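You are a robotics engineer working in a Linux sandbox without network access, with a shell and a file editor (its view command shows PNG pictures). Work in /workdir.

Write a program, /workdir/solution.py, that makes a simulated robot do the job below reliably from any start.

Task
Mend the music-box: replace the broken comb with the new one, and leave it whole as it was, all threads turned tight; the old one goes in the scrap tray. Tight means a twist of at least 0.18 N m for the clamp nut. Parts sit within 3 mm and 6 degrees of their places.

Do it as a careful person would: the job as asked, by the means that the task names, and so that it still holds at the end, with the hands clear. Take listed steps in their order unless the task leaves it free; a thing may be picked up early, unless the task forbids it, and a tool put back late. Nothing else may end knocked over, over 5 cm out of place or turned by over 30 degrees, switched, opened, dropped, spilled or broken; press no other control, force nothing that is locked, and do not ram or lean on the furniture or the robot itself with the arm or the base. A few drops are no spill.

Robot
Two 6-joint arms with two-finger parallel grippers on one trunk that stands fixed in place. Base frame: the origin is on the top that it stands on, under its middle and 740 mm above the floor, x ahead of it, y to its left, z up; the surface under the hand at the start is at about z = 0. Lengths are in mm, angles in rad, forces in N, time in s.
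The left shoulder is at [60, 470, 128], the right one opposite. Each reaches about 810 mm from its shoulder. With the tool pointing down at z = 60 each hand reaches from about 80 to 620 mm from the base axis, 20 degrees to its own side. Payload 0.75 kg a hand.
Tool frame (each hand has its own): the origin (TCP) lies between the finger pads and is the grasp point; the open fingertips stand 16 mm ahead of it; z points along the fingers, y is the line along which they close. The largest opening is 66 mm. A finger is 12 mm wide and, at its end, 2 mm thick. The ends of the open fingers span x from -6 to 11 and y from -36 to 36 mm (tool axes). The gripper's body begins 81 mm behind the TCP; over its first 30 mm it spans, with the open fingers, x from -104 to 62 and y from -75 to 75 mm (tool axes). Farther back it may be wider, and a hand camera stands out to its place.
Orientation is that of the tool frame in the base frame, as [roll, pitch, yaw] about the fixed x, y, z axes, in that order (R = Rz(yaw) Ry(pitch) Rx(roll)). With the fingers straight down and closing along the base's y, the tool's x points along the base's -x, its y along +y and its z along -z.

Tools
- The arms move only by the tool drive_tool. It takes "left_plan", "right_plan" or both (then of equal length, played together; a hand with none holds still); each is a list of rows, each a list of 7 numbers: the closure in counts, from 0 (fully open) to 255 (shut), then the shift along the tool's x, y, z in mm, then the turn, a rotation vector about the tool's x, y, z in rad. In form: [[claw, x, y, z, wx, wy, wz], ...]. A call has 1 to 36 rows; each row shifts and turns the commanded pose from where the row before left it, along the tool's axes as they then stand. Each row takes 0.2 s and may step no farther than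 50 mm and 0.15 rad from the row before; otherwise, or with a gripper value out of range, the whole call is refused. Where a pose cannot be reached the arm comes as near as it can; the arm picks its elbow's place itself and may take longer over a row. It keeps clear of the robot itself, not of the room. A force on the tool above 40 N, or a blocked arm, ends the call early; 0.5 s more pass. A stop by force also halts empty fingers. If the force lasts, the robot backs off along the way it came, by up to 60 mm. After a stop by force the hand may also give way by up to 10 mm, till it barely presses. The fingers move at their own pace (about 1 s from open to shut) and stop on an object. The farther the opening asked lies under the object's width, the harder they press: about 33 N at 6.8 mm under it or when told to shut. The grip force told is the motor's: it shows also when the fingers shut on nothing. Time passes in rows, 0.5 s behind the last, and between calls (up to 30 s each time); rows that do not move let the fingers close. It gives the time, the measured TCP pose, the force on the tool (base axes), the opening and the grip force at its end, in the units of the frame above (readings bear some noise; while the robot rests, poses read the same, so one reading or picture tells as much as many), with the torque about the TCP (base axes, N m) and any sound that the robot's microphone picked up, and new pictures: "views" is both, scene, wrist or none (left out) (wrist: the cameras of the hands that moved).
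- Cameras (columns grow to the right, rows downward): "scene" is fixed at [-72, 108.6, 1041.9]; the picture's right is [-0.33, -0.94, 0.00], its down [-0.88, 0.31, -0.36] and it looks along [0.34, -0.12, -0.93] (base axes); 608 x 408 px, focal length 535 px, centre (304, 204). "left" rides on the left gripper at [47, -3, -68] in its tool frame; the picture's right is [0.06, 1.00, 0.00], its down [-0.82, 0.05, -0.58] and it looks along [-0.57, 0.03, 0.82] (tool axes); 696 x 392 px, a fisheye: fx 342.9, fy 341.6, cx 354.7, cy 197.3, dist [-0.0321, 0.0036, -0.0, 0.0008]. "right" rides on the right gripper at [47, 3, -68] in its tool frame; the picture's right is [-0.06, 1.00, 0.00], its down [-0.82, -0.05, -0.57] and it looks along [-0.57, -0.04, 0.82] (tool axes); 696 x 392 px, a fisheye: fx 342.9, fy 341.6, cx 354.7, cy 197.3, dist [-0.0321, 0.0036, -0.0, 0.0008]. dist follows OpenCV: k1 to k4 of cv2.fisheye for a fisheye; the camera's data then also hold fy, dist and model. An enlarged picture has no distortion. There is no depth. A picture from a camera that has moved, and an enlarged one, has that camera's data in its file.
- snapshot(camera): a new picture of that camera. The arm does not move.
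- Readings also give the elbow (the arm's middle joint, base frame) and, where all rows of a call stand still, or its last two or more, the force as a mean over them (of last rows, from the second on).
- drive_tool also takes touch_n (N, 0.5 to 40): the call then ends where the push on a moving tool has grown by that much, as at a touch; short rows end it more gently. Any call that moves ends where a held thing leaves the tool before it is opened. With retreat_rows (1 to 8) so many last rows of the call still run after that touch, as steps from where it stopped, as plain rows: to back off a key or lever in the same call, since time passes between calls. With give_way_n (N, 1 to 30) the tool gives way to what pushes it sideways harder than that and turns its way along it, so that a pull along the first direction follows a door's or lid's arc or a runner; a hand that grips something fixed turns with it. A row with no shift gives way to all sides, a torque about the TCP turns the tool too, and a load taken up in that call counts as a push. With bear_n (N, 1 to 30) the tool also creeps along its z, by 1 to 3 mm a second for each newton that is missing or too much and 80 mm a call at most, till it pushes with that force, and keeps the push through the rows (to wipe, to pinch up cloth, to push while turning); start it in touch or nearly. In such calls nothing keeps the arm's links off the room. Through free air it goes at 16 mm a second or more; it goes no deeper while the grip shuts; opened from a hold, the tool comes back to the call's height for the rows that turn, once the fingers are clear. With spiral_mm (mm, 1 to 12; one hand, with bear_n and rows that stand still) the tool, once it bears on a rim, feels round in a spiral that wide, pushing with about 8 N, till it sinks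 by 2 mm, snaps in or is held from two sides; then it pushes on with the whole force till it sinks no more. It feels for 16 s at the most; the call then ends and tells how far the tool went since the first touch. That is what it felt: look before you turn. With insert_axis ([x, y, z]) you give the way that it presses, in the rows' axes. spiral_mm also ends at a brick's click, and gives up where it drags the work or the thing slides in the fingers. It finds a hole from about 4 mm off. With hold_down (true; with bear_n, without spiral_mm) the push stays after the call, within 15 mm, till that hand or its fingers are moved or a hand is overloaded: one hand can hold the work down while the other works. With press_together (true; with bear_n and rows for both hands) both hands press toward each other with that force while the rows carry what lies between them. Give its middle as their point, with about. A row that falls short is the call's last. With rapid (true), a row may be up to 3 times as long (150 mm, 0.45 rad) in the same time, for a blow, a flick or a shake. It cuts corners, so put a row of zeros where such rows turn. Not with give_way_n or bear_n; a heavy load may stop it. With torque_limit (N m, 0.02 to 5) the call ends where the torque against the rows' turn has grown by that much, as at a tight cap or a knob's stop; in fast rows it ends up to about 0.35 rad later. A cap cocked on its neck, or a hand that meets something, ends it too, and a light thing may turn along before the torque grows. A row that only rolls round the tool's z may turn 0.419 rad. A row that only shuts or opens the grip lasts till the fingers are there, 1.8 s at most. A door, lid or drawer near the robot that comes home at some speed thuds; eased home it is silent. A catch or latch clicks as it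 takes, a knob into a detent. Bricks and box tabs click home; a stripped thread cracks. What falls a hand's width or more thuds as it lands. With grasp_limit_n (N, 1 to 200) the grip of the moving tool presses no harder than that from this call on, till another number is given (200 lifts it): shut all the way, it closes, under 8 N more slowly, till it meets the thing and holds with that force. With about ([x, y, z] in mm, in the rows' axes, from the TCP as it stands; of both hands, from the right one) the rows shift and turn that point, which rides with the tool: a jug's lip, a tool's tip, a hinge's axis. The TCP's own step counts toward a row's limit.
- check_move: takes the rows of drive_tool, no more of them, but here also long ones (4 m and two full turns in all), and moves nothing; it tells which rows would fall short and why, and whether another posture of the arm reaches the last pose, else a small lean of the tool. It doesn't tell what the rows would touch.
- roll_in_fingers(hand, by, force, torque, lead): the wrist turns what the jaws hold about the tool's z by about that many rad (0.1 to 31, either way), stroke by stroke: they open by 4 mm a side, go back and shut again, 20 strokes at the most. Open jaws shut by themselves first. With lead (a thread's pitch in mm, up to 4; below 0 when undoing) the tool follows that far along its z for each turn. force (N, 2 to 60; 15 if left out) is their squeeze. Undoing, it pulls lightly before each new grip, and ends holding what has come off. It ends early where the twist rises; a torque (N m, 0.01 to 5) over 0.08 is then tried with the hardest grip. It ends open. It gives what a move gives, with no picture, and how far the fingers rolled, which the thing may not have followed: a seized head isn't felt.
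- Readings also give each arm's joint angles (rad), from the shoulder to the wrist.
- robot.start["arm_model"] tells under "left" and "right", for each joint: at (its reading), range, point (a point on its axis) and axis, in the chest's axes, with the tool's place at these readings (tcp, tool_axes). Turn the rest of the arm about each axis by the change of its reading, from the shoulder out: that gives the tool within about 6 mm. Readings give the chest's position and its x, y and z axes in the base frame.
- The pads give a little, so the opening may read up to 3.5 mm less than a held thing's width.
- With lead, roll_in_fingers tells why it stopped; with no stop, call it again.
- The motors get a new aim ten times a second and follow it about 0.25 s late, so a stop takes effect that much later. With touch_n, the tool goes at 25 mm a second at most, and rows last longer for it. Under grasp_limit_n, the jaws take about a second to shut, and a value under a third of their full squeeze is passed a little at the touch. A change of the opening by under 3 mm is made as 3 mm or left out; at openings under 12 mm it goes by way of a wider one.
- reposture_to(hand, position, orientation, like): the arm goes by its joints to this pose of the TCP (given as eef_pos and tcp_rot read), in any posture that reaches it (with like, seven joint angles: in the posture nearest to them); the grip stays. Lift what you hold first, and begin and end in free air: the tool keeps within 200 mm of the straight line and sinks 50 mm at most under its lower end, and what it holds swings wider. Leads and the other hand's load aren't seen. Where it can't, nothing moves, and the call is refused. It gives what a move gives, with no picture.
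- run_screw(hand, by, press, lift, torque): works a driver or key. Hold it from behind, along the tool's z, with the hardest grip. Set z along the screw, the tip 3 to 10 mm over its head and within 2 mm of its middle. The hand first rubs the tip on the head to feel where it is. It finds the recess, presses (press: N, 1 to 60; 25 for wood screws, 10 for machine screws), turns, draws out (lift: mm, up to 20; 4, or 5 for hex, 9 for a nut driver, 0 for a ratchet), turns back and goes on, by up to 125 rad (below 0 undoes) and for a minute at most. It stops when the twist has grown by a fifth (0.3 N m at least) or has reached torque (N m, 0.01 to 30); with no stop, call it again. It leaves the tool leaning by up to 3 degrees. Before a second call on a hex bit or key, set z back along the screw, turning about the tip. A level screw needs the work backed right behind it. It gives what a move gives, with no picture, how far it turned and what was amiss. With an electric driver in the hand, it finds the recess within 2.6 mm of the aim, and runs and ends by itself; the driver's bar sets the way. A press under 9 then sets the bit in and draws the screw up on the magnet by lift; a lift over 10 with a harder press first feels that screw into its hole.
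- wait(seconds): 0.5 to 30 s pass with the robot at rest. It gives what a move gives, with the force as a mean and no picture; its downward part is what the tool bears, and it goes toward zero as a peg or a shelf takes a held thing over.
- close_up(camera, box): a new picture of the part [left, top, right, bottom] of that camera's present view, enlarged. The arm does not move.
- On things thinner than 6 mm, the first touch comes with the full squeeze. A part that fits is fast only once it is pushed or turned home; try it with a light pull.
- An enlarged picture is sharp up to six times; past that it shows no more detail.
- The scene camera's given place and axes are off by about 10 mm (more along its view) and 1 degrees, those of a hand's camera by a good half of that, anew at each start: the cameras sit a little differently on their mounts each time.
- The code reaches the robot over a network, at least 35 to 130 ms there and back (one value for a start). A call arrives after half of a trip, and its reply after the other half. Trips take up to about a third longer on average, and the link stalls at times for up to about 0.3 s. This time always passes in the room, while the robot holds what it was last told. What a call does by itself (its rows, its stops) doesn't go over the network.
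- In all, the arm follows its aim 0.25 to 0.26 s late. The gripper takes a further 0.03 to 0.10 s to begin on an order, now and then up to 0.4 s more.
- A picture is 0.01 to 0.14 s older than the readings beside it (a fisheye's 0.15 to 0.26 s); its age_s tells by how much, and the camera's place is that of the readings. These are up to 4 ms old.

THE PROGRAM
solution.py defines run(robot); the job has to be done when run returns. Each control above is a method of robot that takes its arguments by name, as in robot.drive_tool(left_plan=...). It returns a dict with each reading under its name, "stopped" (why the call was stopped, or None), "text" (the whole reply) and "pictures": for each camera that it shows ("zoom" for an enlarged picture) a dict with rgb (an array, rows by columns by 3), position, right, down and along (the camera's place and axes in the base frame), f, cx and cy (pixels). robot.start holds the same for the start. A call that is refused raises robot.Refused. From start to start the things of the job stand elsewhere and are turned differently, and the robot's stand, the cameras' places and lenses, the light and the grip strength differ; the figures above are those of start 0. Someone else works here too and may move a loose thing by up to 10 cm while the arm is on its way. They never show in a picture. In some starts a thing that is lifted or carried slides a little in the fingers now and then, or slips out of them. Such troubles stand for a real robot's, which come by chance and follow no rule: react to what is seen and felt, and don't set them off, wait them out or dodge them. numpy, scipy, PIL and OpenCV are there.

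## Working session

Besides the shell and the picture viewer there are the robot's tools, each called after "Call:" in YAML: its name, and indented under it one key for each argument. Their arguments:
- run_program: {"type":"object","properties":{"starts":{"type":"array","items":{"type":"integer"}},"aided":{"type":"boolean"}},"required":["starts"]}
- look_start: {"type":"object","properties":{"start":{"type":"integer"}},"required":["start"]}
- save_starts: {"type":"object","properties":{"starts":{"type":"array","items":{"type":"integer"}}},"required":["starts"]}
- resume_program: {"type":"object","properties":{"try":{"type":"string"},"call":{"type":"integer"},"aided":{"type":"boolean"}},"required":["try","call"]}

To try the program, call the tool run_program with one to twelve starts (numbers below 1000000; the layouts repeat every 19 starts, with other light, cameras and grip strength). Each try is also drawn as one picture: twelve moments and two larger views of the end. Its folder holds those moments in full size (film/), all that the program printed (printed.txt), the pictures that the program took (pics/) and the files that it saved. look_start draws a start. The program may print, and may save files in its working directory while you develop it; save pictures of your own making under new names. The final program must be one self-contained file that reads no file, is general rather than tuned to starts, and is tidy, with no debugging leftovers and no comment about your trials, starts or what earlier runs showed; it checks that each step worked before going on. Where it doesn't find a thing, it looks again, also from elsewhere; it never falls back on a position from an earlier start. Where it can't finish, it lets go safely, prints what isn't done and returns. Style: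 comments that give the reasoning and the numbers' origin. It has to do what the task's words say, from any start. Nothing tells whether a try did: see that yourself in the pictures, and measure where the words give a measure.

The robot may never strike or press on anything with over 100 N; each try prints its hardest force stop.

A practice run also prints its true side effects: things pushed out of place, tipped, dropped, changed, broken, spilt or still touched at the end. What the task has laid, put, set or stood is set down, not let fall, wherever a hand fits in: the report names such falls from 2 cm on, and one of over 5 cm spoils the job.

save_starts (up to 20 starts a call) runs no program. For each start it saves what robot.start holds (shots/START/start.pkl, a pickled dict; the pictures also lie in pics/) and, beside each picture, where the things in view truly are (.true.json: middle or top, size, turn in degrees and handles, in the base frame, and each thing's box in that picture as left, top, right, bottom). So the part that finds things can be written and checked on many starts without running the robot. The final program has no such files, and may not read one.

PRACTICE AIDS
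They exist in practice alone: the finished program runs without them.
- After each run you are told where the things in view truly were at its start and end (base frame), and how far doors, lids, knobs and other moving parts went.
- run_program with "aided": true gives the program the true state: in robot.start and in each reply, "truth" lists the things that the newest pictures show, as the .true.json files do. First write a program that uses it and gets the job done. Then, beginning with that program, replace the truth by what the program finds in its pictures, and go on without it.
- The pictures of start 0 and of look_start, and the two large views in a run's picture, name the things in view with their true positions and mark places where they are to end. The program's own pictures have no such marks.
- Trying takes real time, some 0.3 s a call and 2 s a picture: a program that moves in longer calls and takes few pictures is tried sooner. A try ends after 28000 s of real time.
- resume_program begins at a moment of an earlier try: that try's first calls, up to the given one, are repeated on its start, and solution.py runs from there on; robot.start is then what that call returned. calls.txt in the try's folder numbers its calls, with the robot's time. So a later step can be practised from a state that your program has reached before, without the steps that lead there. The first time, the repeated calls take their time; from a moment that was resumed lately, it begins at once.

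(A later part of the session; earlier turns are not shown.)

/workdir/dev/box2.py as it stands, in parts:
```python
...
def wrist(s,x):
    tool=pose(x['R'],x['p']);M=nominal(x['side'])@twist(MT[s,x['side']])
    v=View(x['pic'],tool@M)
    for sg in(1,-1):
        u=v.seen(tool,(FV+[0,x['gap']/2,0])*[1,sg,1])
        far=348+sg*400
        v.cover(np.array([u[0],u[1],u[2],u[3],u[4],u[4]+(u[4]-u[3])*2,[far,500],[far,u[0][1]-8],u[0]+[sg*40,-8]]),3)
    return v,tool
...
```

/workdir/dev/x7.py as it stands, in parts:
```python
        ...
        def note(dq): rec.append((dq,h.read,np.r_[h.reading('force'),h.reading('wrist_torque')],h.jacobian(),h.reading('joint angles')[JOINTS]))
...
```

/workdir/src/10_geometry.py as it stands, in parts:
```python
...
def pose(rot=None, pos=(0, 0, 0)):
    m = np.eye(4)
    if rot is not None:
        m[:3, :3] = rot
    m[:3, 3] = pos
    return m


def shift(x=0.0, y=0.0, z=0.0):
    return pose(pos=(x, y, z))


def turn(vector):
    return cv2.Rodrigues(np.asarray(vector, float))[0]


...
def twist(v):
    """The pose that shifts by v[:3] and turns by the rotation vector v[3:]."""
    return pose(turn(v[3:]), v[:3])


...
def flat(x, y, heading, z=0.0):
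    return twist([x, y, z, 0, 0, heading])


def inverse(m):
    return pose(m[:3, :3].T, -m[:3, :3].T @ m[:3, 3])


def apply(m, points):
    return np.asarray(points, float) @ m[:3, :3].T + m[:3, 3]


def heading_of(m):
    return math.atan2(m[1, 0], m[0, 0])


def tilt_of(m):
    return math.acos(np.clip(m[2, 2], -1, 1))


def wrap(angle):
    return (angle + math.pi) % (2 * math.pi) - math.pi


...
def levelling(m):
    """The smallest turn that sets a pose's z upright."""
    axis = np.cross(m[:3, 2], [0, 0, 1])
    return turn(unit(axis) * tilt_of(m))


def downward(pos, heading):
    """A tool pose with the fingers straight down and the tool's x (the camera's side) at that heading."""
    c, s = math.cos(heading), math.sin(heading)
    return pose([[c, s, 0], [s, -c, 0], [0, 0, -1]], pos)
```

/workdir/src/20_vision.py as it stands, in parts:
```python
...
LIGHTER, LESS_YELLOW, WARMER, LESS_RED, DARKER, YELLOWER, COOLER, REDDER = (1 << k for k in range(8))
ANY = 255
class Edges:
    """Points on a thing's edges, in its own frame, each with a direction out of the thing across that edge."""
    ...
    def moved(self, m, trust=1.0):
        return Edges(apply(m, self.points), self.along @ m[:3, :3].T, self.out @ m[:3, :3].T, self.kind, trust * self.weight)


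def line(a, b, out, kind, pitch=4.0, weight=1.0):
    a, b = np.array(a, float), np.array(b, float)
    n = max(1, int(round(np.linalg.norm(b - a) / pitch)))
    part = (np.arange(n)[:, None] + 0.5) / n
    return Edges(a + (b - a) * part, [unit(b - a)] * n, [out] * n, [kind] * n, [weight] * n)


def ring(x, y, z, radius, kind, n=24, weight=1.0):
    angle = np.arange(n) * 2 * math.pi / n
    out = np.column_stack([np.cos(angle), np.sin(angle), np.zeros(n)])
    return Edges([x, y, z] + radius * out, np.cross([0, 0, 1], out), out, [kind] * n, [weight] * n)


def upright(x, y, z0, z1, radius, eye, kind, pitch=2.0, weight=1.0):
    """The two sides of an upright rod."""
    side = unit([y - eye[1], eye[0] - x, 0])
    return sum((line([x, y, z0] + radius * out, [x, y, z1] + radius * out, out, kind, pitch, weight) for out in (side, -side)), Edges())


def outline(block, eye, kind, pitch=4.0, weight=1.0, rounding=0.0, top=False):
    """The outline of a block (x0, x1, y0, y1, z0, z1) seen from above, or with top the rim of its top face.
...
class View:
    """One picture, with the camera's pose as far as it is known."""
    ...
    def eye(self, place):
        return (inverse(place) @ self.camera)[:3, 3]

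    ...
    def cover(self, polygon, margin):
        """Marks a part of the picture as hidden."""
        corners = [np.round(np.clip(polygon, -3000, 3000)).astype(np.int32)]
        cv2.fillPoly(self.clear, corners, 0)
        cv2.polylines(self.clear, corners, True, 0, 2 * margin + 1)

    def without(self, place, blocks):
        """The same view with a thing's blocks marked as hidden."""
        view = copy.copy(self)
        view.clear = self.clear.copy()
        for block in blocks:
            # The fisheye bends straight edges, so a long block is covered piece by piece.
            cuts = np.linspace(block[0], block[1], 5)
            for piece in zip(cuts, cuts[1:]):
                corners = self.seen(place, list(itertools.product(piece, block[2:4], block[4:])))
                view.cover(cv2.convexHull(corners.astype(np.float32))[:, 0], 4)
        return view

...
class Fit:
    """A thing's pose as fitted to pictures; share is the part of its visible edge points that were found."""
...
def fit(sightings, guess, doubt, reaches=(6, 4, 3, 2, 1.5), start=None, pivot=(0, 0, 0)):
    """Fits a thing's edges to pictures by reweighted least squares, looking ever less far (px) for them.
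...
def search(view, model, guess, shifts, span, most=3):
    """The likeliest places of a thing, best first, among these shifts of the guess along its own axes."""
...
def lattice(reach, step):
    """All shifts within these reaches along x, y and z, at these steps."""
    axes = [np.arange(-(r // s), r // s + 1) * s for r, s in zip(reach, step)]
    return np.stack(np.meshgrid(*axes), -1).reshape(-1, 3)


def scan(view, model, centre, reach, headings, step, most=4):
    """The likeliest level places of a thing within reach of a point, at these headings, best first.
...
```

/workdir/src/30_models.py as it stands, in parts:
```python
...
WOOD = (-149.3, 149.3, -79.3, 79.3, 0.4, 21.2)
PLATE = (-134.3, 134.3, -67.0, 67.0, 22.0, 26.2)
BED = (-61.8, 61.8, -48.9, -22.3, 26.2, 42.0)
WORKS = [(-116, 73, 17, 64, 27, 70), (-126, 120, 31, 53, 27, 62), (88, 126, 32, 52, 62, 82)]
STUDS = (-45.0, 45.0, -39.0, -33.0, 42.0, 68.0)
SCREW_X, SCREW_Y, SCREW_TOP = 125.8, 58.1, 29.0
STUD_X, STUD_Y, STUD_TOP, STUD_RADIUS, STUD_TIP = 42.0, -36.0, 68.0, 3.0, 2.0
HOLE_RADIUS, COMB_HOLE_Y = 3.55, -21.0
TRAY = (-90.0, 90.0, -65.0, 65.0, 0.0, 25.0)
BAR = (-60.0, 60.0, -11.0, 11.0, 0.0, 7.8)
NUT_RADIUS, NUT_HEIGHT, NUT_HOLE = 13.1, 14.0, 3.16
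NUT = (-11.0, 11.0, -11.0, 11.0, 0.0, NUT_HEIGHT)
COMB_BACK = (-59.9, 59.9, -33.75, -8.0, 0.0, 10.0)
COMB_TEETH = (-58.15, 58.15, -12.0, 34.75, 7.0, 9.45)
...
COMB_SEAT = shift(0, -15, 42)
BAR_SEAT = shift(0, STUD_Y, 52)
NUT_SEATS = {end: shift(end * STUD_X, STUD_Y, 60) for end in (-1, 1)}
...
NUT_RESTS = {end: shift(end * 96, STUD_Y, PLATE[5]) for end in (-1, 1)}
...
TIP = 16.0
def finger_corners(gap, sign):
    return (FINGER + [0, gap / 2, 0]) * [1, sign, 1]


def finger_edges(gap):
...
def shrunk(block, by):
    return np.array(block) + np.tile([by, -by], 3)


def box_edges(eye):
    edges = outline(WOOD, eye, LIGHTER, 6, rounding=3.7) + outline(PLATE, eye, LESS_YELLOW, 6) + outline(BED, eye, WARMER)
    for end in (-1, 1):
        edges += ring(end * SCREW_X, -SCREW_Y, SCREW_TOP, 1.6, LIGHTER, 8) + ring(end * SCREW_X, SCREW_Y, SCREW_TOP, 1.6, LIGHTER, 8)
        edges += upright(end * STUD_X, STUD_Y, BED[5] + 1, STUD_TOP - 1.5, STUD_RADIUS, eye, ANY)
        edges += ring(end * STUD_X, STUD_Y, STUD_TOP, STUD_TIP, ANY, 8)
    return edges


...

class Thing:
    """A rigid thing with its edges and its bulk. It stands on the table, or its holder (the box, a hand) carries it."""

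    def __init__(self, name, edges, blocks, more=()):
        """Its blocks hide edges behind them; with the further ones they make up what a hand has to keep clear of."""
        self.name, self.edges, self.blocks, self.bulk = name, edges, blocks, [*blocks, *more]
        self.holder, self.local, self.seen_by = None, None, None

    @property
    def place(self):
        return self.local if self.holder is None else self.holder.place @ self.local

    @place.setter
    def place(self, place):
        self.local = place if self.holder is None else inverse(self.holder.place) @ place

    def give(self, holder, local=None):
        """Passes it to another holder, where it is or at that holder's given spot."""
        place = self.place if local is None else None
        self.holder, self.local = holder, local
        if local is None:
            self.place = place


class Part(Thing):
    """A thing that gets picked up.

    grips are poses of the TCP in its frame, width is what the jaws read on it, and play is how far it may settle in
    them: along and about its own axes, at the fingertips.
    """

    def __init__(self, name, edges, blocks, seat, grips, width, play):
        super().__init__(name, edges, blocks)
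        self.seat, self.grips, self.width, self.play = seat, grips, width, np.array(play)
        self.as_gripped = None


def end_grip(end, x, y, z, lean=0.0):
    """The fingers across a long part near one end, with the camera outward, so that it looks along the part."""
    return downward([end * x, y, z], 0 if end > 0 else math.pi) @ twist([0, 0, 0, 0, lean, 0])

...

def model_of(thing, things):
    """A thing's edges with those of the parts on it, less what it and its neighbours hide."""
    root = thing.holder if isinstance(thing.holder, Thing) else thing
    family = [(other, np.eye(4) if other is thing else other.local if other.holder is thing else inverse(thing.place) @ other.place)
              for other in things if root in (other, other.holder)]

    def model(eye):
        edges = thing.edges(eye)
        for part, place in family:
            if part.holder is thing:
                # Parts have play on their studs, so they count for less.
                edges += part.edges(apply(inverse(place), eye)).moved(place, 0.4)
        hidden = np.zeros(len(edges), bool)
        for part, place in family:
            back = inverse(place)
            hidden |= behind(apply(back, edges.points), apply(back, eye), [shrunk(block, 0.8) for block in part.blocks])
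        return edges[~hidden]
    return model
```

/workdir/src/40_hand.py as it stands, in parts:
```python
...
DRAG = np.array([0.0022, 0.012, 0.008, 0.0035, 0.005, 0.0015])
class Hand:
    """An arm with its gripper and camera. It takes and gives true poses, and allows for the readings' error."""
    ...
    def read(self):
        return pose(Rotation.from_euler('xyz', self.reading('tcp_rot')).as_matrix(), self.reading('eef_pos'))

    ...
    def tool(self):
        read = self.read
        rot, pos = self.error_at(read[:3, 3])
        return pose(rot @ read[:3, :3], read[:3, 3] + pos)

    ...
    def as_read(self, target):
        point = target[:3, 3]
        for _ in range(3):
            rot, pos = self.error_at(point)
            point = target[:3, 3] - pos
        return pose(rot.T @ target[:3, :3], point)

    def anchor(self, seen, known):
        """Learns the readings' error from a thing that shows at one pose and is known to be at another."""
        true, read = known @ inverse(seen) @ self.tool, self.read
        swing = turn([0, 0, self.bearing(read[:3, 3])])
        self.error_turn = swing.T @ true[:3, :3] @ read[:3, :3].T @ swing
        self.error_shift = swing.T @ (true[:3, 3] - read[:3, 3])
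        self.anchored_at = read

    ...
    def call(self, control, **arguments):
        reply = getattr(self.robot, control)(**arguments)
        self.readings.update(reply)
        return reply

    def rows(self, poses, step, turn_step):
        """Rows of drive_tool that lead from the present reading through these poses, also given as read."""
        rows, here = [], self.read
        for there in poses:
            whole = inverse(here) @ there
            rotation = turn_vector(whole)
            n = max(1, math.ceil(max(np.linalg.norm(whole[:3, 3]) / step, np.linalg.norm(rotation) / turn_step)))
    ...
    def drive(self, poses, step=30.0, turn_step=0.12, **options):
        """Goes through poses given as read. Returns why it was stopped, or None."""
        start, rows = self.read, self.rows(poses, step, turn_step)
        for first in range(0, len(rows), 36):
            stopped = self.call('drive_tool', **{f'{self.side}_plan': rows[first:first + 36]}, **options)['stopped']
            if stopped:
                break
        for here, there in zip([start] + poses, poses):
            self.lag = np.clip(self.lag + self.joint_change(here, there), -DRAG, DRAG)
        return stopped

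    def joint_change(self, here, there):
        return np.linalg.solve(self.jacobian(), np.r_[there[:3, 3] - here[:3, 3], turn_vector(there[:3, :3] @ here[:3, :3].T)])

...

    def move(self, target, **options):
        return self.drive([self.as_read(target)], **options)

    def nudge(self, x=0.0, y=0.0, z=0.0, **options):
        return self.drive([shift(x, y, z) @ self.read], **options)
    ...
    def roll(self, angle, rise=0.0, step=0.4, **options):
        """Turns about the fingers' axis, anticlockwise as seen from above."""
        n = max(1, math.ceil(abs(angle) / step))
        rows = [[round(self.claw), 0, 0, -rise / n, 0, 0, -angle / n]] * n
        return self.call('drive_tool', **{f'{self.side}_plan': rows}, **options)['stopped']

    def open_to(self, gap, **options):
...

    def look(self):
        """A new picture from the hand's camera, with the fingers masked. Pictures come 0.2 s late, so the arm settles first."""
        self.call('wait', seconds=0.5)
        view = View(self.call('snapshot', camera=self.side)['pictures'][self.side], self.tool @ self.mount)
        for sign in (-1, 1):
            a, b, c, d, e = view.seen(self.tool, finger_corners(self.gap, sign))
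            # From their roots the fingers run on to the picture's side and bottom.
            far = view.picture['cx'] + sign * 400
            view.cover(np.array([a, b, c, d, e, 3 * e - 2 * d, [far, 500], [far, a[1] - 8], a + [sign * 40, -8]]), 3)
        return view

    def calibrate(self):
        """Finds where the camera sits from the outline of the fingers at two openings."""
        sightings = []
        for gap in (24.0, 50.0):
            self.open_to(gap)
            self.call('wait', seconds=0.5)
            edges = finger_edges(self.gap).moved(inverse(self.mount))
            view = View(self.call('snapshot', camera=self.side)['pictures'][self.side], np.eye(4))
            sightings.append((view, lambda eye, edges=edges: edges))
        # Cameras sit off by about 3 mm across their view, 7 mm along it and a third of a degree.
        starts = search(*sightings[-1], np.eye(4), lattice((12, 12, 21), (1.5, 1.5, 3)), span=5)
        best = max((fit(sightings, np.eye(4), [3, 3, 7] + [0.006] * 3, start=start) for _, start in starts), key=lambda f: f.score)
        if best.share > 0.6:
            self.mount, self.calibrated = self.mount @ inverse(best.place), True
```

Call:
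run_program:
  starts: [1,2,4]
  aided: true

```text
start 1: the program ran to its end; ended at 77 s after 67 calls; force stops 0; side effects: mbox nut is still touched; picture: runs/024_start1/film.png
truly, at the start (base frame, mm): musical box middle [298.0, 88.0, 40.0], turned -119.0 degrees; new comb middle [210.0, -271.0, 5.0], turned -101.0 degrees; clamp bar middle [267.0, 105.0, 56.0], turned -119.0 degrees; clamp nut middle [287.0, 142.0, 67.0], turned -119.0 degrees; clamp nut middle [246.0, 69.0, 67.0], turned -119.0 degrees; broken comb middle [285.0, 95.0, 47.0], turned -119.0 degrees; scrap tray inside top [307.0, 392.0, 4.0], turned -76.0 degrees; scrap tray middle [307.0, 392.0, 13.0], turned -76.0 degrees; leaflet middle [583.0, 95.0, 133.0], turned -93.0 degrees
truly, at the end (base frame, mm): musical box middle [298.0, 88.0, 40.0], turned -119.0 degrees; new comb middle [210.0, -271.0, 5.0], turned -101.0 degrees; clamp bar middle [267.0, 106.0, 56.0], turned -119.0 degrees; clamp nut middle [287.0, 142.0, 67.0], turned -119.0 degrees; clamp nut middle [246.0, 69.0, 67.0], turned -128.0 degrees; broken comb middle [285.0, 95.0, 47.0], turned -119.0 degrees; leaflet middle [583.0, 95.0, 133.0], turned -93.0 degrees; scrap tray middle [307.0, 392.0, 13.0], turned -76.0 degrees
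grip 33.0 24.2
pull [(0.0, 2.9), (0.0, -1.0), (0.0, -3.6), (0.1, -6.9), (0.1, -10.0), (0.1, -11.9)]
   truth [('musical box', [298.0, 88.0, 40.0], -119.0, 0)]
roll 0.03 [(0.0, -0.24), (0.04, -0.2), (0.07, -0.22), (0.11, -0.11), (0.14, -0.07), (0.16, -0.17), (0.2, -0.09), (0.23, -0.1), (0.26, -0.04)]
-0.26 stopped in row 6 (left hand): the torque grew by the amount asked; the
-0.18 -0.07000000000000006 stopped in row 3 (left hand): the torque grew by the amount asked; the
roll 0.03 [(0.01, -0.2), (0.03, -0.26), (0.05, -0.35), (0.08, -0.38), (0.1, -0.41), (0.14, -0.38), (0.16, -0.42), (0.2, -0.4), (0.23, -0.37)]

start 2: the program ran to its end; ended at 69 s after 64 calls; force stops 0; side effects: mbox nut is still touched; picture: runs/024_start2/film.png
truly, at the start (base frame, mm): musical box middle [208.0, 96.0, 40.0], turned -88.0 degrees; new comb middle [278.0, -145.0, 5.0], turned -20.0 degrees; clamp bar middle [172.0, 95.0, 56.0], turned -88.0 degrees; clamp nut middle [170.0, 137.0, 67.0], turned -88.0 degrees; clamp nut middle [173.0, 53.0, 67.0], turned -88.0 degrees; broken comb middle [193.0, 96.0, 47.0], turned -88.0 degrees; scrap tray inside top [311.0, 406.0, 4.0], turned -73.0 degrees; leaflet middle [508.0, 12.0, 133.0], turned -92.0 degrees; scrap tray middle [311.0, 406.0, 13.0], turned -73.0 degrees
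truly, at the end (base frame, mm): musical box middle [207.0, 97.0, 40.0], turned -89.0 degrees; new comb middle [278.0, -145.0, 5.0], turned -20.0 degrees; clamp bar middle [171.0, 96.0, 56.0], turned -89.0 degrees; clamp nut middle [170.0, 138.0, 67.0], turned -89.0 degrees; clamp nut middle [172.0, 54.0, 67.0], turned -95.0 degrees; broken comb middle [193.0, 96.0, 47.0], turned -89.0 degrees; scrap tray inside top [311.0, 406.0, 4.0], turned -73.0 degrees; leaflet middle [508.0, 12.0, 133.0], turned -92.0 degrees; scrap tray middle [311.0, 406.0, 13.0], turned -73.0 degrees
grip 33.5 24.3
pull [(0.0, 2.2), (0.0, -0.2), (0.0, -3.9), (0.0, -6.5), (0.1, -10.9), (0.1, -11.9)]
   truth [('musical box', [207.0, 97.0, 40.0], -89.0, 0)]
roll 0.03 [(0.0, -0.16), (0.04, -0.14), (0.07, -0.11), (0.1, -0.14), (0.13, -0.1), (0.17, -0.04), (0.2, -0.09), (0.23, -0.16), (0.26, -0.07)]
-0.22 stopped in row 5 (left hand): the torque grew by the amount asked; the
-0.19 -0.05400000000000005 stopped in row 3 (left hand): the torque grew by the amount asked; the
roll 0.03 [(0.0, -0.26), (0.03, -0.22), (0.06, -0.33), (0.08, -0.38), (0.11, -0.4), (0.14, -0.46), (0.17, -0.37), (0.2, -0.39), (0.23, -0.35)]

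start 4: the program ran to its end; ended at 65 s after 64 calls; force stops 0; side effects: mbox nut is still touched; picture: runs/024_start4/film.png
truly, at the start (base frame, mm): musical box middle [291.0, -99.0, 40.0], turned -101.0 degrees; new comb middle [295.0, -357.0, 5.0], turned -132.0 degrees; clamp bar middle [256.0, -92.0, 56.0], turned -101.0 degrees; clamp nut middle [264.0, -51.0, 67.0], turned -101.0 degrees; clamp nut middle [248.0, -133.0, 67.0], turned -101.0 degrees; broken comb middle [277.0, -96.0, 47.0], turned -101.0 degrees; scrap tray inside top [253.0, 237.0, 4.0], turned -122.0 degrees; leaflet middle [547.0, -94.0, 133.0], turned -88.0 degrees; scrap tray middle [253.0, 237.0, 13.0], turned -122.0 degrees
truly, at the end (base frame, mm): musical box middle [291.0, -100.0, 40.0], turned -101.0 degrees; new comb middle [295.0, -357.0, 5.0], turned -132.0 degrees; clamp bar middle [256.0, -93.0, 56.0], turned -101.0 degrees; clamp nut middle [263.0, -52.0, 67.0], turned -101.0 degrees; clamp nut middle [248.0, -134.0, 67.0], turned -115.0 degrees; broken comb middle [277.0, -97.0, 47.0], turned -101.0 degrees; scrap tray inside top [253.0, 237.0, 4.0], turned -122.0 degrees; leaflet middle [547.0, -94.0, 133.0], turned -88.0 degrees; scrap tray middle [253.0, 237.0, 13.0], turned -122.0 degrees
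grip 33.1 24.2
pull [(0.0, 3.2), (0.0, -0.9), (0.0, -4.0), (0.1, -9.0), (0.1, -12.9), (0.2, -13.7)]
   truth [('musical box', [291.0, -100.0, 40.0], -101.0, 0)]
roll 0.03 [(0.0, -0.18), (0.03, -0.23), (0.06, -0.25), (0.1, -0.18), (0.13, -0.16), (0.16, -0.17), (0.19, -0.14), (0.22, -0.12), (0.26, -0.15)]
-0.15 stopped in row 7 (right hand): the torque grew by the amount asked; th
-0.17 0.30400000000000005 stopped in row 4 (right hand): the torque grew by the amount asked; th
roll 0.03 [(0.0, -0.27), (0.03, -0.28), (0.08, 0.05), (0.11, -0.04), (0.13, 0.05), (0.16, 0.02), (0.19, 0.02), (0.22, 0.02), (0.25, -0.09)]
```

```bash
cd /workdir && tail -12 runs/024_start4/log.txt | cut -c1-250; grep -il "crack\|sound" runs/*/log.txt | head; grep -ih "sound" runs/*/log.txt | cut -c1-200 | head; tail -22 runs/024_start4/calls.txt | tr '\n' ';'
```

```text
  #0 t=23 see r music-box 0.84 n=304 d [ 7.7 11.7 -0.4  2.5 -1.9  3.2] tcp [ 49.4 -24.8 202. ] sp [0.07 0.14 0.14]
  #0 t=23 part r clamp nut 0.68 n=39 [-0.1 -0.1  0.4  0.  -0.  -0. ]
  #1 t=26 see r music-box 0.83 n=314 d [ 0.5 -0.7 -0.7 -0.2 -0.   0.7] tcp [ 42.2 -35.3 125.7] sp [0.12 0.14 0.09]
  #1 t=26 part r clamp nut 0.74 n=42 [-0. -0.  0. -0. -0. -0.]
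  #2 t=30 see r music-box 0.81 n=271 d [ 0.  -0.2  0.2 -0.1  0.   0.2] tcp [ 42.2 -36.1  95. ] sp [0.1  0.1  0.08]
  #2 t=30 part r clamp nut 0.72 n=41 [ 0. -0.  0.  0.  0. -0.]
   [49 drive_tool] stopped in row 7 (right hand): the torque grew by the amount asked; CP is now the measured one
   [53 drive_tool] stopped in row 4 (right hand): the torque grew by the amount asked; CP is now the measured one
   [60 drive_tool] stopped in row 1 (right hand): the held thing left the tool; CP is now the measured one
43 45.0 s drive_tool;44 45.7 s drive_tool;45 46.5 s drive_tool;46 47.2 s drive_tool;47 48.0 s drive_tool;48 49.0 s drive_tool;49 51.1 s drive_tool;50 52.1 s drive_tool;51 53.2 s drive_tool;52 54.2 s drive_tool;53 55.9 s drive_tool;54 56.9 s drive_tool;55 58.0 s drive_tool;56 58.8 s drive_tool;57 59.5 s drive_tool;58 60.3 s drive_tool;59 61.0 s drive_tool;60 62.4 s drive_tool;61 63.2 s drive_tool;62 63.9 s drive_tool;63 64.7 s drive_tool;64 65.4 s drive_tool;
```

View /workdir/runs/024_start4/film.png

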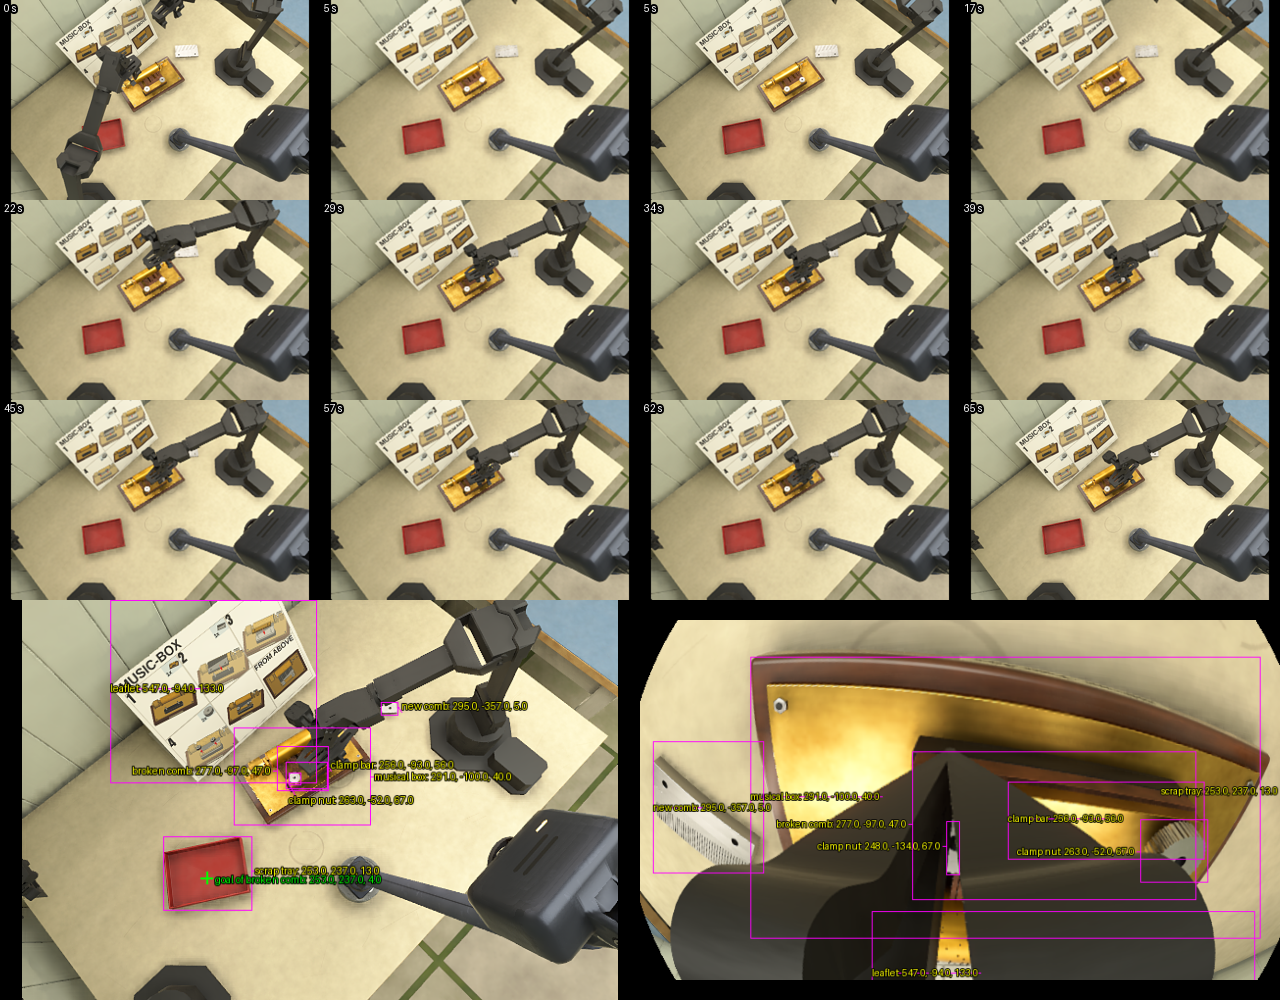

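```bash
cd /workdir
python - <<'E'
import re
# ---------------- models
s=open('src/30_models.py').read()
a=s.index('def box_edges(eye):');b=s.index('def model_of(')
s=s[:a]+'''class Thing:
    """A rigid thing. It stands on the table, or its holder (the box, the tray, a hand) carries it.

    edges(eye) gives its edges as seen from a point in its own frame. Its blocks hide edges behind them; its bulk is
    what a hand has to keep clear of.
    """

    blocks = ()

    def __init__(self, name):
        self.name, self.bulk = name, self.blocks
        self.holder, self.local, self.seen_by = None, None, None

    @property
    def known(self):
        return self.local is not None and (not isinstance(self.holder, Thing) or self.holder.known)

    @property
    def place(self):
        return self.local if self.holder is None else self.holder.place @ self.local

    @place.setter
    def place(self, place):
        self.local = place if self.holder is None else inverse(self.holder.place) @ place

    def give(self, holder, local=None):
        """Passes it to another holder, where it is or at that holder's given spot."""
        place = self.place if local is None else None
        self.holder, self.local = holder, local
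        if local is None:
            self.place = place


class Box(Thing):
    blocks = [BED, *WORKS]

    def __init__(self):
        super().__init__('music-box')
        self.bulk = [*self.blocks, (*WOOD[:5], SCREW_TOP), STUDS]

    def edges(self, eye):
        edges = outline(WOOD, eye, LIGHTER, 6, rounding=3.7) + outline(PLATE, eye, LESS_YELLOW, 6) + outline(BED, eye, WARMER, weight=0.6)
        for end in (-1, 1):
            edges += ring(end * SCREW_X, -SCREW_Y, SCREW_TOP, 1.6, LIGHTER, 8) + ring(end * SCREW_X, SCREW_Y, SCREW_TOP, 1.6, LIGHTER, 8)
            edges += upright(end * STUD_X, STUD_Y, BED[5] + 1, STUD_TOP - 1.5, STUD_RADIUS, eye, ANY)
            edges += ring(end * STUD_X, STUD_Y, STUD_TOP, STUD_TIP, ANY, 8)
        return edges


class Tray(Thing):
    def __init__(self):
        super().__init__('scrap tray')
        self.bulk = [TRAY]

    def edges(self, eye):
        return outline(TRAY, eye, LESS_RED, 6, rounding=1.0)


class Part(Thing):
    """A thing that gets picked up.

    grips are poses of the TCP in its frame, width is what the jaws read on it, and play is how far it may settle in
    them: along and about its own axes, at the fingertips.
    """

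    def __init__(self, name, seat, grips, width, play):
        super().__init__(name)
        self.seat, self.grips, self.width, self.play = seat, grips, width, np.array(play)
        self.as_gripped = None

    @property
    def held(self):
        return self.holder is not None and not isinstance(self.holder, Thing)

    @property
    def raised(self):
        """How far over its seat it is, while the box holds it."""
        return self.local[2, 3] - self.seat[2, 3]

    @property
    def on_studs(self):
        return isinstance(self.holder, Box) and np.linalg.norm((self.local - self.seat)[:2, 3]) < 3 and self.local[2, 3] < STUD_TOP + 3

    @property
    def seated(self):
        return self.on_studs and self.raised < 2 and tilt_of(self.local) < 0.06

    def holes(self, y, z):
        """With the studs in them they make no clear edges."""
        return Edges() if self.on_studs else sum((ring(end * STUD_X, y, z, HOLE_RADIUS, ANY if self.held else LIGHTER, 14) for end in (-1, 1)), Edges())


def end_grip(end, x, y, z, lean=0.0):
    """The fingers across a long part near one end, with the camera outward, so that it looks along the part."""
    return downward([end * x, y, z], 0 if end > 0 else math.pi) @ twist([0, 0, 0, 0, lean, 0])


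class Comb(Part):
    """At 68 mm a comb is too wide for the jaws. But its back stands out 2 mm beyond the teeth at each end, and there it
    can be pinched, with one finger's slanting flank right up against the teeth's plate."""

    blocks = [COMB_BACK, COMB_TEETH]

    def __init__(self, name, kind):
        grips = [end_grip(end, 62.7, COMB_HOLE_Y, TIP + 1.0, 0.04) for end in (-1, 1)]
        super().__init__(name, COMB_SEAT, grips, 24.5, [1.5, 1.5, 0.7, 0.06, 0.06, 0.05])
        self.kind = kind

    def edges(self, eye):
        """The rim of its top. Its sides mirror what lies around them, so they make no edges."""
        (_, length, rear, step, _, top), (_, span, _, front, _, teeth) = self.blocks
        kind = self.kind | (REDDER if isinstance(self.holder, Tray) else 0)
        edges = line([1 - length, rear, top], [length - 1, rear, top], [0, -1, 0], kind, 3)
        edges += line([1 - span, front, teeth], [span - 1, front, teeth], [0, 1, 0], kind, 5)
        for end in (-1, 1):
            edges += line([end * length, rear + 1, top], [end * length, step - 1, top], [end, 0, 0], kind, 2)
            edges += line([end * span, step + 1, teeth], [end * span, front - 1, teeth], [end, 0, 0], kind, 4)
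        return edges + self.holes(COMB_HOLE_Y, top)


class Bar(Part):
    blocks = [BAR]

    def __init__(self):
        grips = [end_grip(end, 26, 0, TIP + 2.0) for end in (-1, 1)]
        super().__init__('clamp bar', BAR_SEAT, grips, 21.4, [1.0, 1.5, 1.0, 0.04, 0.02, 0.03])

    def edges(self, eye):
        return outline(BAR, eye, LESS_YELLOW | REDDER | DARKER, 3, top=True) + self.holes(0, BAR[5])


class Nut(Part):
    """It is taken with the camera behind the box, from where the box shows best."""

    blocks = [NUT]

    def __init__(self, end):
        grips = [downward([0, 0, TIP + 4.5], -math.pi / 2)]
        super().__init__('left nut' if end < 0 else 'right nut', NUT_SEATS[end], grips, 23.9, [2.0, 1.5, 2.5, 0.015, 0.015, 0.01])
        self.rest = NUT_RESTS[end]

    def edges(self, eye):
        """Its knurled rim is a rougher edge than its hole."""
        rim = ring(0, 0, NUT_HEIGHT, NUT_RADIUS, ANY if self.held else WARMER, 40, 0.7)
        return rim + ring(0, 0, NUT_HEIGHT, NUT_HOLE, LIGHTER | COOLER, 18)


'''+s[b:]
s=s.replace("for other in things if root in (other, other.holder)]","for other in things if other is thing or other.known and root in (other, other.holder)]")
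s=s.replace("TRAY = (-90.0, 90.0, -65.0, 65.0, 0.0, 25.0)\n","TRAY, TRAY_FLOOR = (-90.0, 90.0, -65.0, 65.0, 0.0, 25.0), 4.0\n")
open('src/30_models.py','w').write(s)

# ---------------- hand
s=open('src/40_hand.py').read()
s=s.replace('''        self.readings.update(reply)
        return reply
''','''        self.readings.update(reply)
        if reply.get('stopped'):
            # A stop sets the aim back to where the arm is.
            self.lag = np.zeros(6)
        return reply

    def play(self, rows, **options):
        return self.call('drive_tool', **{f'{self.side}_plan': rows}, **options)['stopped']
''')
s=s.replace('''            stopped = self.call('drive_tool', **{f'{self.side}_plan': rows[first:first + 36]}, **options)['stopped']
            if stopped:
                break
        for here, there in zip([start] + poses, poses):
            self.lag = np.clip(self.lag + self.joint_change(here, there), -DRAG, DRAG)
        return stopped
''','''            stopped = self.play(rows[first:first + 36], **options)
            if stopped:
                return stopped
        for here, there in zip([start] + poses, poses):
            self.lag = np.clip(self.lag + self.joint_change(here, there), -DRAG, DRAG)
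        return None
''')
s=s.replace('''        rows = [[round(self.claw), 0, 0, -rise / n, 0, 0, -angle / n]] * n
        return self.call('drive_tool', **{f'{self.side}_plan': rows}, **options)['stopped']
''','''        return self.play([[round(self.claw), 0, 0, -rise / n, 0, 0, -angle / n]] * n, **options)

    def feel_down(self):
        """Bears lightly on what is under the load and feels round in a spiral till it sinks."""
        self.play([[round(self.claw), 0, 0, 0, 0, 0, 0]] * 2, bear_n=4, spiral_mm=3)
''')
a=s.index('    def look(self):');b=s.index('    def calibrate(self):')
s=s[:a]+'''    def look(self):
        """A new picture from the hand's camera. Pictures come 0.2 s late, so the arm settles first."""
        self.call('wait', seconds=0.5)
        return View(self.call('snapshot', camera=self.side)['pictures'][self.side], self.tool @ self.mount)

    def without_fingers(self, view):
        view = view.copy()
        for sign in (-1, 1):
            a, b, c, d, e = view.seen(self.tool, finger_corners(self.gap, sign))
            # From their roots the fingers run on to the picture's side and bottom.
            far = view.picture['cx'] + sign * 400
            view.cover(np.array([a, b, c, d, e, 3 * e - 2 * d, [far, 500], [far, a[1] - 8], a + [sign * 40, -8]]), 3)
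        return view

'''+s[b:]
s=s.replace('''            self.call('wait', seconds=0.5)
            edges = finger_edges(self.gap).moved(inverse(self.mount))
            view = View(self.call('snapshot', camera=self.side)['pictures'][self.side], np.eye(4))
''','''            view, edges = View(self.look().picture, np.eye(4)), finger_edges(self.gap).moved(inverse(self.mount))
''')
s=s.replace('''    def move(self, target, **options):
        return self.drive([self.as_read(target)], **options)

''','')
open('src/40_hand.py','w').write(s)

s=open('src/20_vision.py').read()
s=s.replace('''    def without(self, place, blocks):
        """The same view with a thing's blocks marked as hidden."""
        view = copy.copy(self)
        view.clear = self.clear.copy()
''','''    def copy(self):
        view = copy.copy(self)
        view.clear = self.clear.copy()
        return view

    def without(self, place, blocks):
        """The same view with a thing's blocks marked as hidden."""
        view = self.copy()
''')
open('src/20_vision.py','w').write(s)
E
cat > src/50_sight.py <<'E'


# ---------------------------------------------------------------- keeping track of the things

class Trouble(Exception):
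    """A step did not work out."""


# The part of the table that the arms serve, as its middle and its reach along x and y.
TABLE_MIDDLE, TABLE_REACH = np.array([300.0, 0.0, 0.0]), (220, 520)
# Right fits find 60 to 95 % of a thing's edges, wrong ones under half. Glare and shade can cost a right one more,
# so less will do where the thing shows just where it was expected.
SURE, LIKELY = 0.55, 0.4
WIDE = (8, 6, 4, 3, 2, 1.5)


def best_of(fits):
    return max(fits, key=lambda f: f.score)


def laid_flat(place, height):
    return flat(*place[:2, 3], heading_of(place), height)


def facing_as_before(thing, place):
    """A nut looks the same all round, and the bar from both ends. They keep the heading that is nearest to their last."""
    turned = wrap(heading_of(thing.place) - heading_of(place))
    if isinstance(thing, Nut):
        return place @ flat(0, 0, turned)
    return place @ flat(0, 0, math.pi) if isinstance(thing, Bar) and abs(turned) > math.pi / 2 else place


class World:
    """What is known of the things, and the ways to look at them."""

    def __init__(self, robot):
        readings = dict(robot.start)
        self.left, self.right = self.hands = [Hand(robot, side, readings) for side in ('left', 'right')]
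        self.box, self.tray = Box(), Tray()
        self.old, self.new = Comb('broken comb', LESS_RED | DARKER), Comb('new comb', WARMER | DARKER)
        self.bar, self.nuts = Bar(), [Nut(-1), Nut(1)]
        self.things = [self.box, self.tray, self.old, self.new, self.bar, *self.nuts]
        for part in (self.old, self.bar, *self.nuts):
            part.give(self.box, part.seat)

    def model(self, thing):
        return model_of(thing, self.things)

    def load(self, hand):
        return next((thing for thing in self.things if thing.holder is hand), None)

    def check_hold(self, hand):
        part = self.load(hand)
        if part and hand.gap < part.width - 6:
            part.give(None)
            part.fallen_from = hand
            raise Trouble(f'the {part.name} has slipped out of the {hand.side} hand')

    def sweep(self, view, thing, centre, reach, headings, step, doubt):
        """Fits of a thing at the likeliest places in a wide area, best first."""
        sightings = [(view, self.model(thing))]
        starts = scan(*sightings[0], centre, reach, headings, step, most=6)
        return sorted((fit(sightings, start, doubt, WIDE) for _, start in starts), key=lambda f: -f.score)

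    def without_others(self, view, thing):
        """Masks the other things on the table, whose many edges could pass for this one's."""
        for other in self.things:
            if other is not thing and other.known and other.holder is None:
                view = view.without(other.place, other.bulk)
        return view

    def hints(self, thing):
        """Where on the table the scene camera may be showing a thing, best first. These places are some 20 mm off."""
        view = self.without_others(View(self.left.call('snapshot', camera='scene')['pictures']['scene']), thing)
        fits = self.sweep(view, thing, TABLE_MIDDLE, TABLE_REACH, np.radians(range(0, 360, 6)), 3.0, [20, 20, 8, 0.015, 0.015, 0.1])
        return [laid_flat(f.place, 0) for f in fits if f.score > LIKELY]

    def fit_around(self, view, thing, guess, doubt, reach, pivot=(0, 0, 0)):
        """The best fit from the last known place, or from the likeliest places within reach of it."""
        sightings = [(view, self.model(thing))]
        step = max(1.0, max(reach) / 6)
        starts = [start for _, start in search(*sightings[0], thing.place, lattice(reach, [step] * 3), span=2.5, most=2)]
        return best_of(fit(sightings, guess, doubt, WIDE, start, pivot) for start in [thing.place, *starts])

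    def look(self, hand):
        """A picture from a hand's camera, with the fingers and their load masked. Measures how the load sits in them."""
        whole = hand.look()
        view, part = hand.without_fingers(whole), self.load(hand)
        if part is None:
            return view
        self.check_hold(hand)
        # A nut stands out in front of the fingers.
        shown = whole if isinstance(part, Nut) else view
        guess, pivot = hand.tool @ part.as_gripped, apply(inverse(part.local), [0, 0, TIP - 5])
        best = self.fit_around(shown, part, guess, part.play, (0, 0, 0), pivot)
        if best.score < SURE + 0.1:
            slid = self.fit_around(shown, part, part.place, part.play + [3, 3, 3, 0.05, 0.1, 0.05], (6, 6, 6), pivot)
            if slid.score > max(best.score + 0.1, LIKELY):
                best, part.as_gripped = slid, inverse(hand.tool) @ slid.place
        self.note(hand, 'held', part, best)
        if best.score > LIKELY:
            part.place = best.place
        return view.without(part.place, [shrunk(block, -1.5) for block in part.blocks])

    def see(self, hand, thing):
        """Measures where a thing is in a new picture from that hand. Tells whether it was found."""
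        view = self.look(hand)
        if thing.holder is None:
            return self.see_standing(hand, thing, view)
        return self.see_standing(hand, thing.holder, view) and self.see_resting(hand, thing, view)

    def see_resting(self, hand, part, view):
        """Fits a part on the box or in the tray."""
        level = tilt_of(part.local) < 0.01
        if part.on_studs:
            # The studs leave it half a millimetre of play, but it may be stuck anywhere up their length.
            tilt = 0.002 if isinstance(part, Nut) else 0.03
            guess = self.box.place @ shift(z=part.raised) @ part.seat
            best = self.fit_around(view, part, guess, [0.3, 0.3, 4, tilt, tilt, 0.007], (0, 0, 12))
        else:
            doubt = [3, 3, 0.1, 0.002, 0.002, 0.05] if level else [3, 3, 2, 0.04, 0.04, 0.05]
            best = self.fit_around(view, part, part.place, doubt, (12, 12, 0))
        self.note(hand, 'part', part, best)
        if best.score < LIKELY:
            return False
        height = part.local[2, 3]
        part.place = facing_as_before(part, best.place)
        if part.seated or level and not part.on_studs:
            part.local = laid_flat(part.local, part.seat[2, 3] if part.seated else height)
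        return True

    def see_standing(self, hand, thing, view):
        """Fits a thing on the table, first where it is expected and then all round there.

        It stands level and at a known height, which tells the readings' error in tilt and height.
        """
        guess = thing.place
        far, askew = hand.doubt()
        best, needed = Fit(guess), SURE
        if hand.anchored_at is not None:
            pivot = apply(inverse(guess), hand.tool[:3, 3])
            best = self.fit_around(view, thing, guess, [far] * 3 + [askew, askew, askew + 0.01], [2 * far, 2 * far, far], pivot)
            if thing.seen_by is hand and np.linalg.norm(apply(best.place, pivot) - hand.tool[:3, 3]) < 2 * far:
                needed = LIKELY
        if best.score < SURE + 0.1 or thing.seen_by is not hand:
            headings = heading_of(guess) + np.radians([0] if isinstance(thing, Nut) else range(0, 360, 5))
            wide = self.sweep(view, thing, guess[:3, 3], 130, headings, 3.0, [20, 20, 12, askew, askew, 0.1])[0]
            if wide.score > max(best.score + 0.03, SURE):
                best = wide
        self.note(hand, 'see', thing, best)
        if best.score < needed or tilt_of(best.place) > 0.2:
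            return False
        seen = facing_as_before(thing, best.place)
        rot, turned = levelling(seen), wrap(heading_of(guess) - heading_of(seen))
        if hand.anchored_at is None and abs(turned) < 0.15:
            # The scene camera's headings are good to a degree or two, better than those of a wrist.
            rot = turn([0, 0, turned]) @ rot
        tcp = hand.tool[:3, 3]
        known = shift(*tcp) @ pose(rot) @ shift(*-tcp) @ seen
        known[2, 3] = guess[2, 3]
        hand.anchor(seen, known)
        view.camera = hand.tool @ hand.mount
        thing.place, thing.seen_by = known, hand
        return True
E
python - <<'E'
s=open('/workdir/src/30_models.py').read()
s=s.replace("        self.as_gripped = None\n","        self.as_gripped, self.fallen_from = None, None\n")
open('/workdir/src/30_models.py','w').write(s)
E
```

```text
(no output)
```

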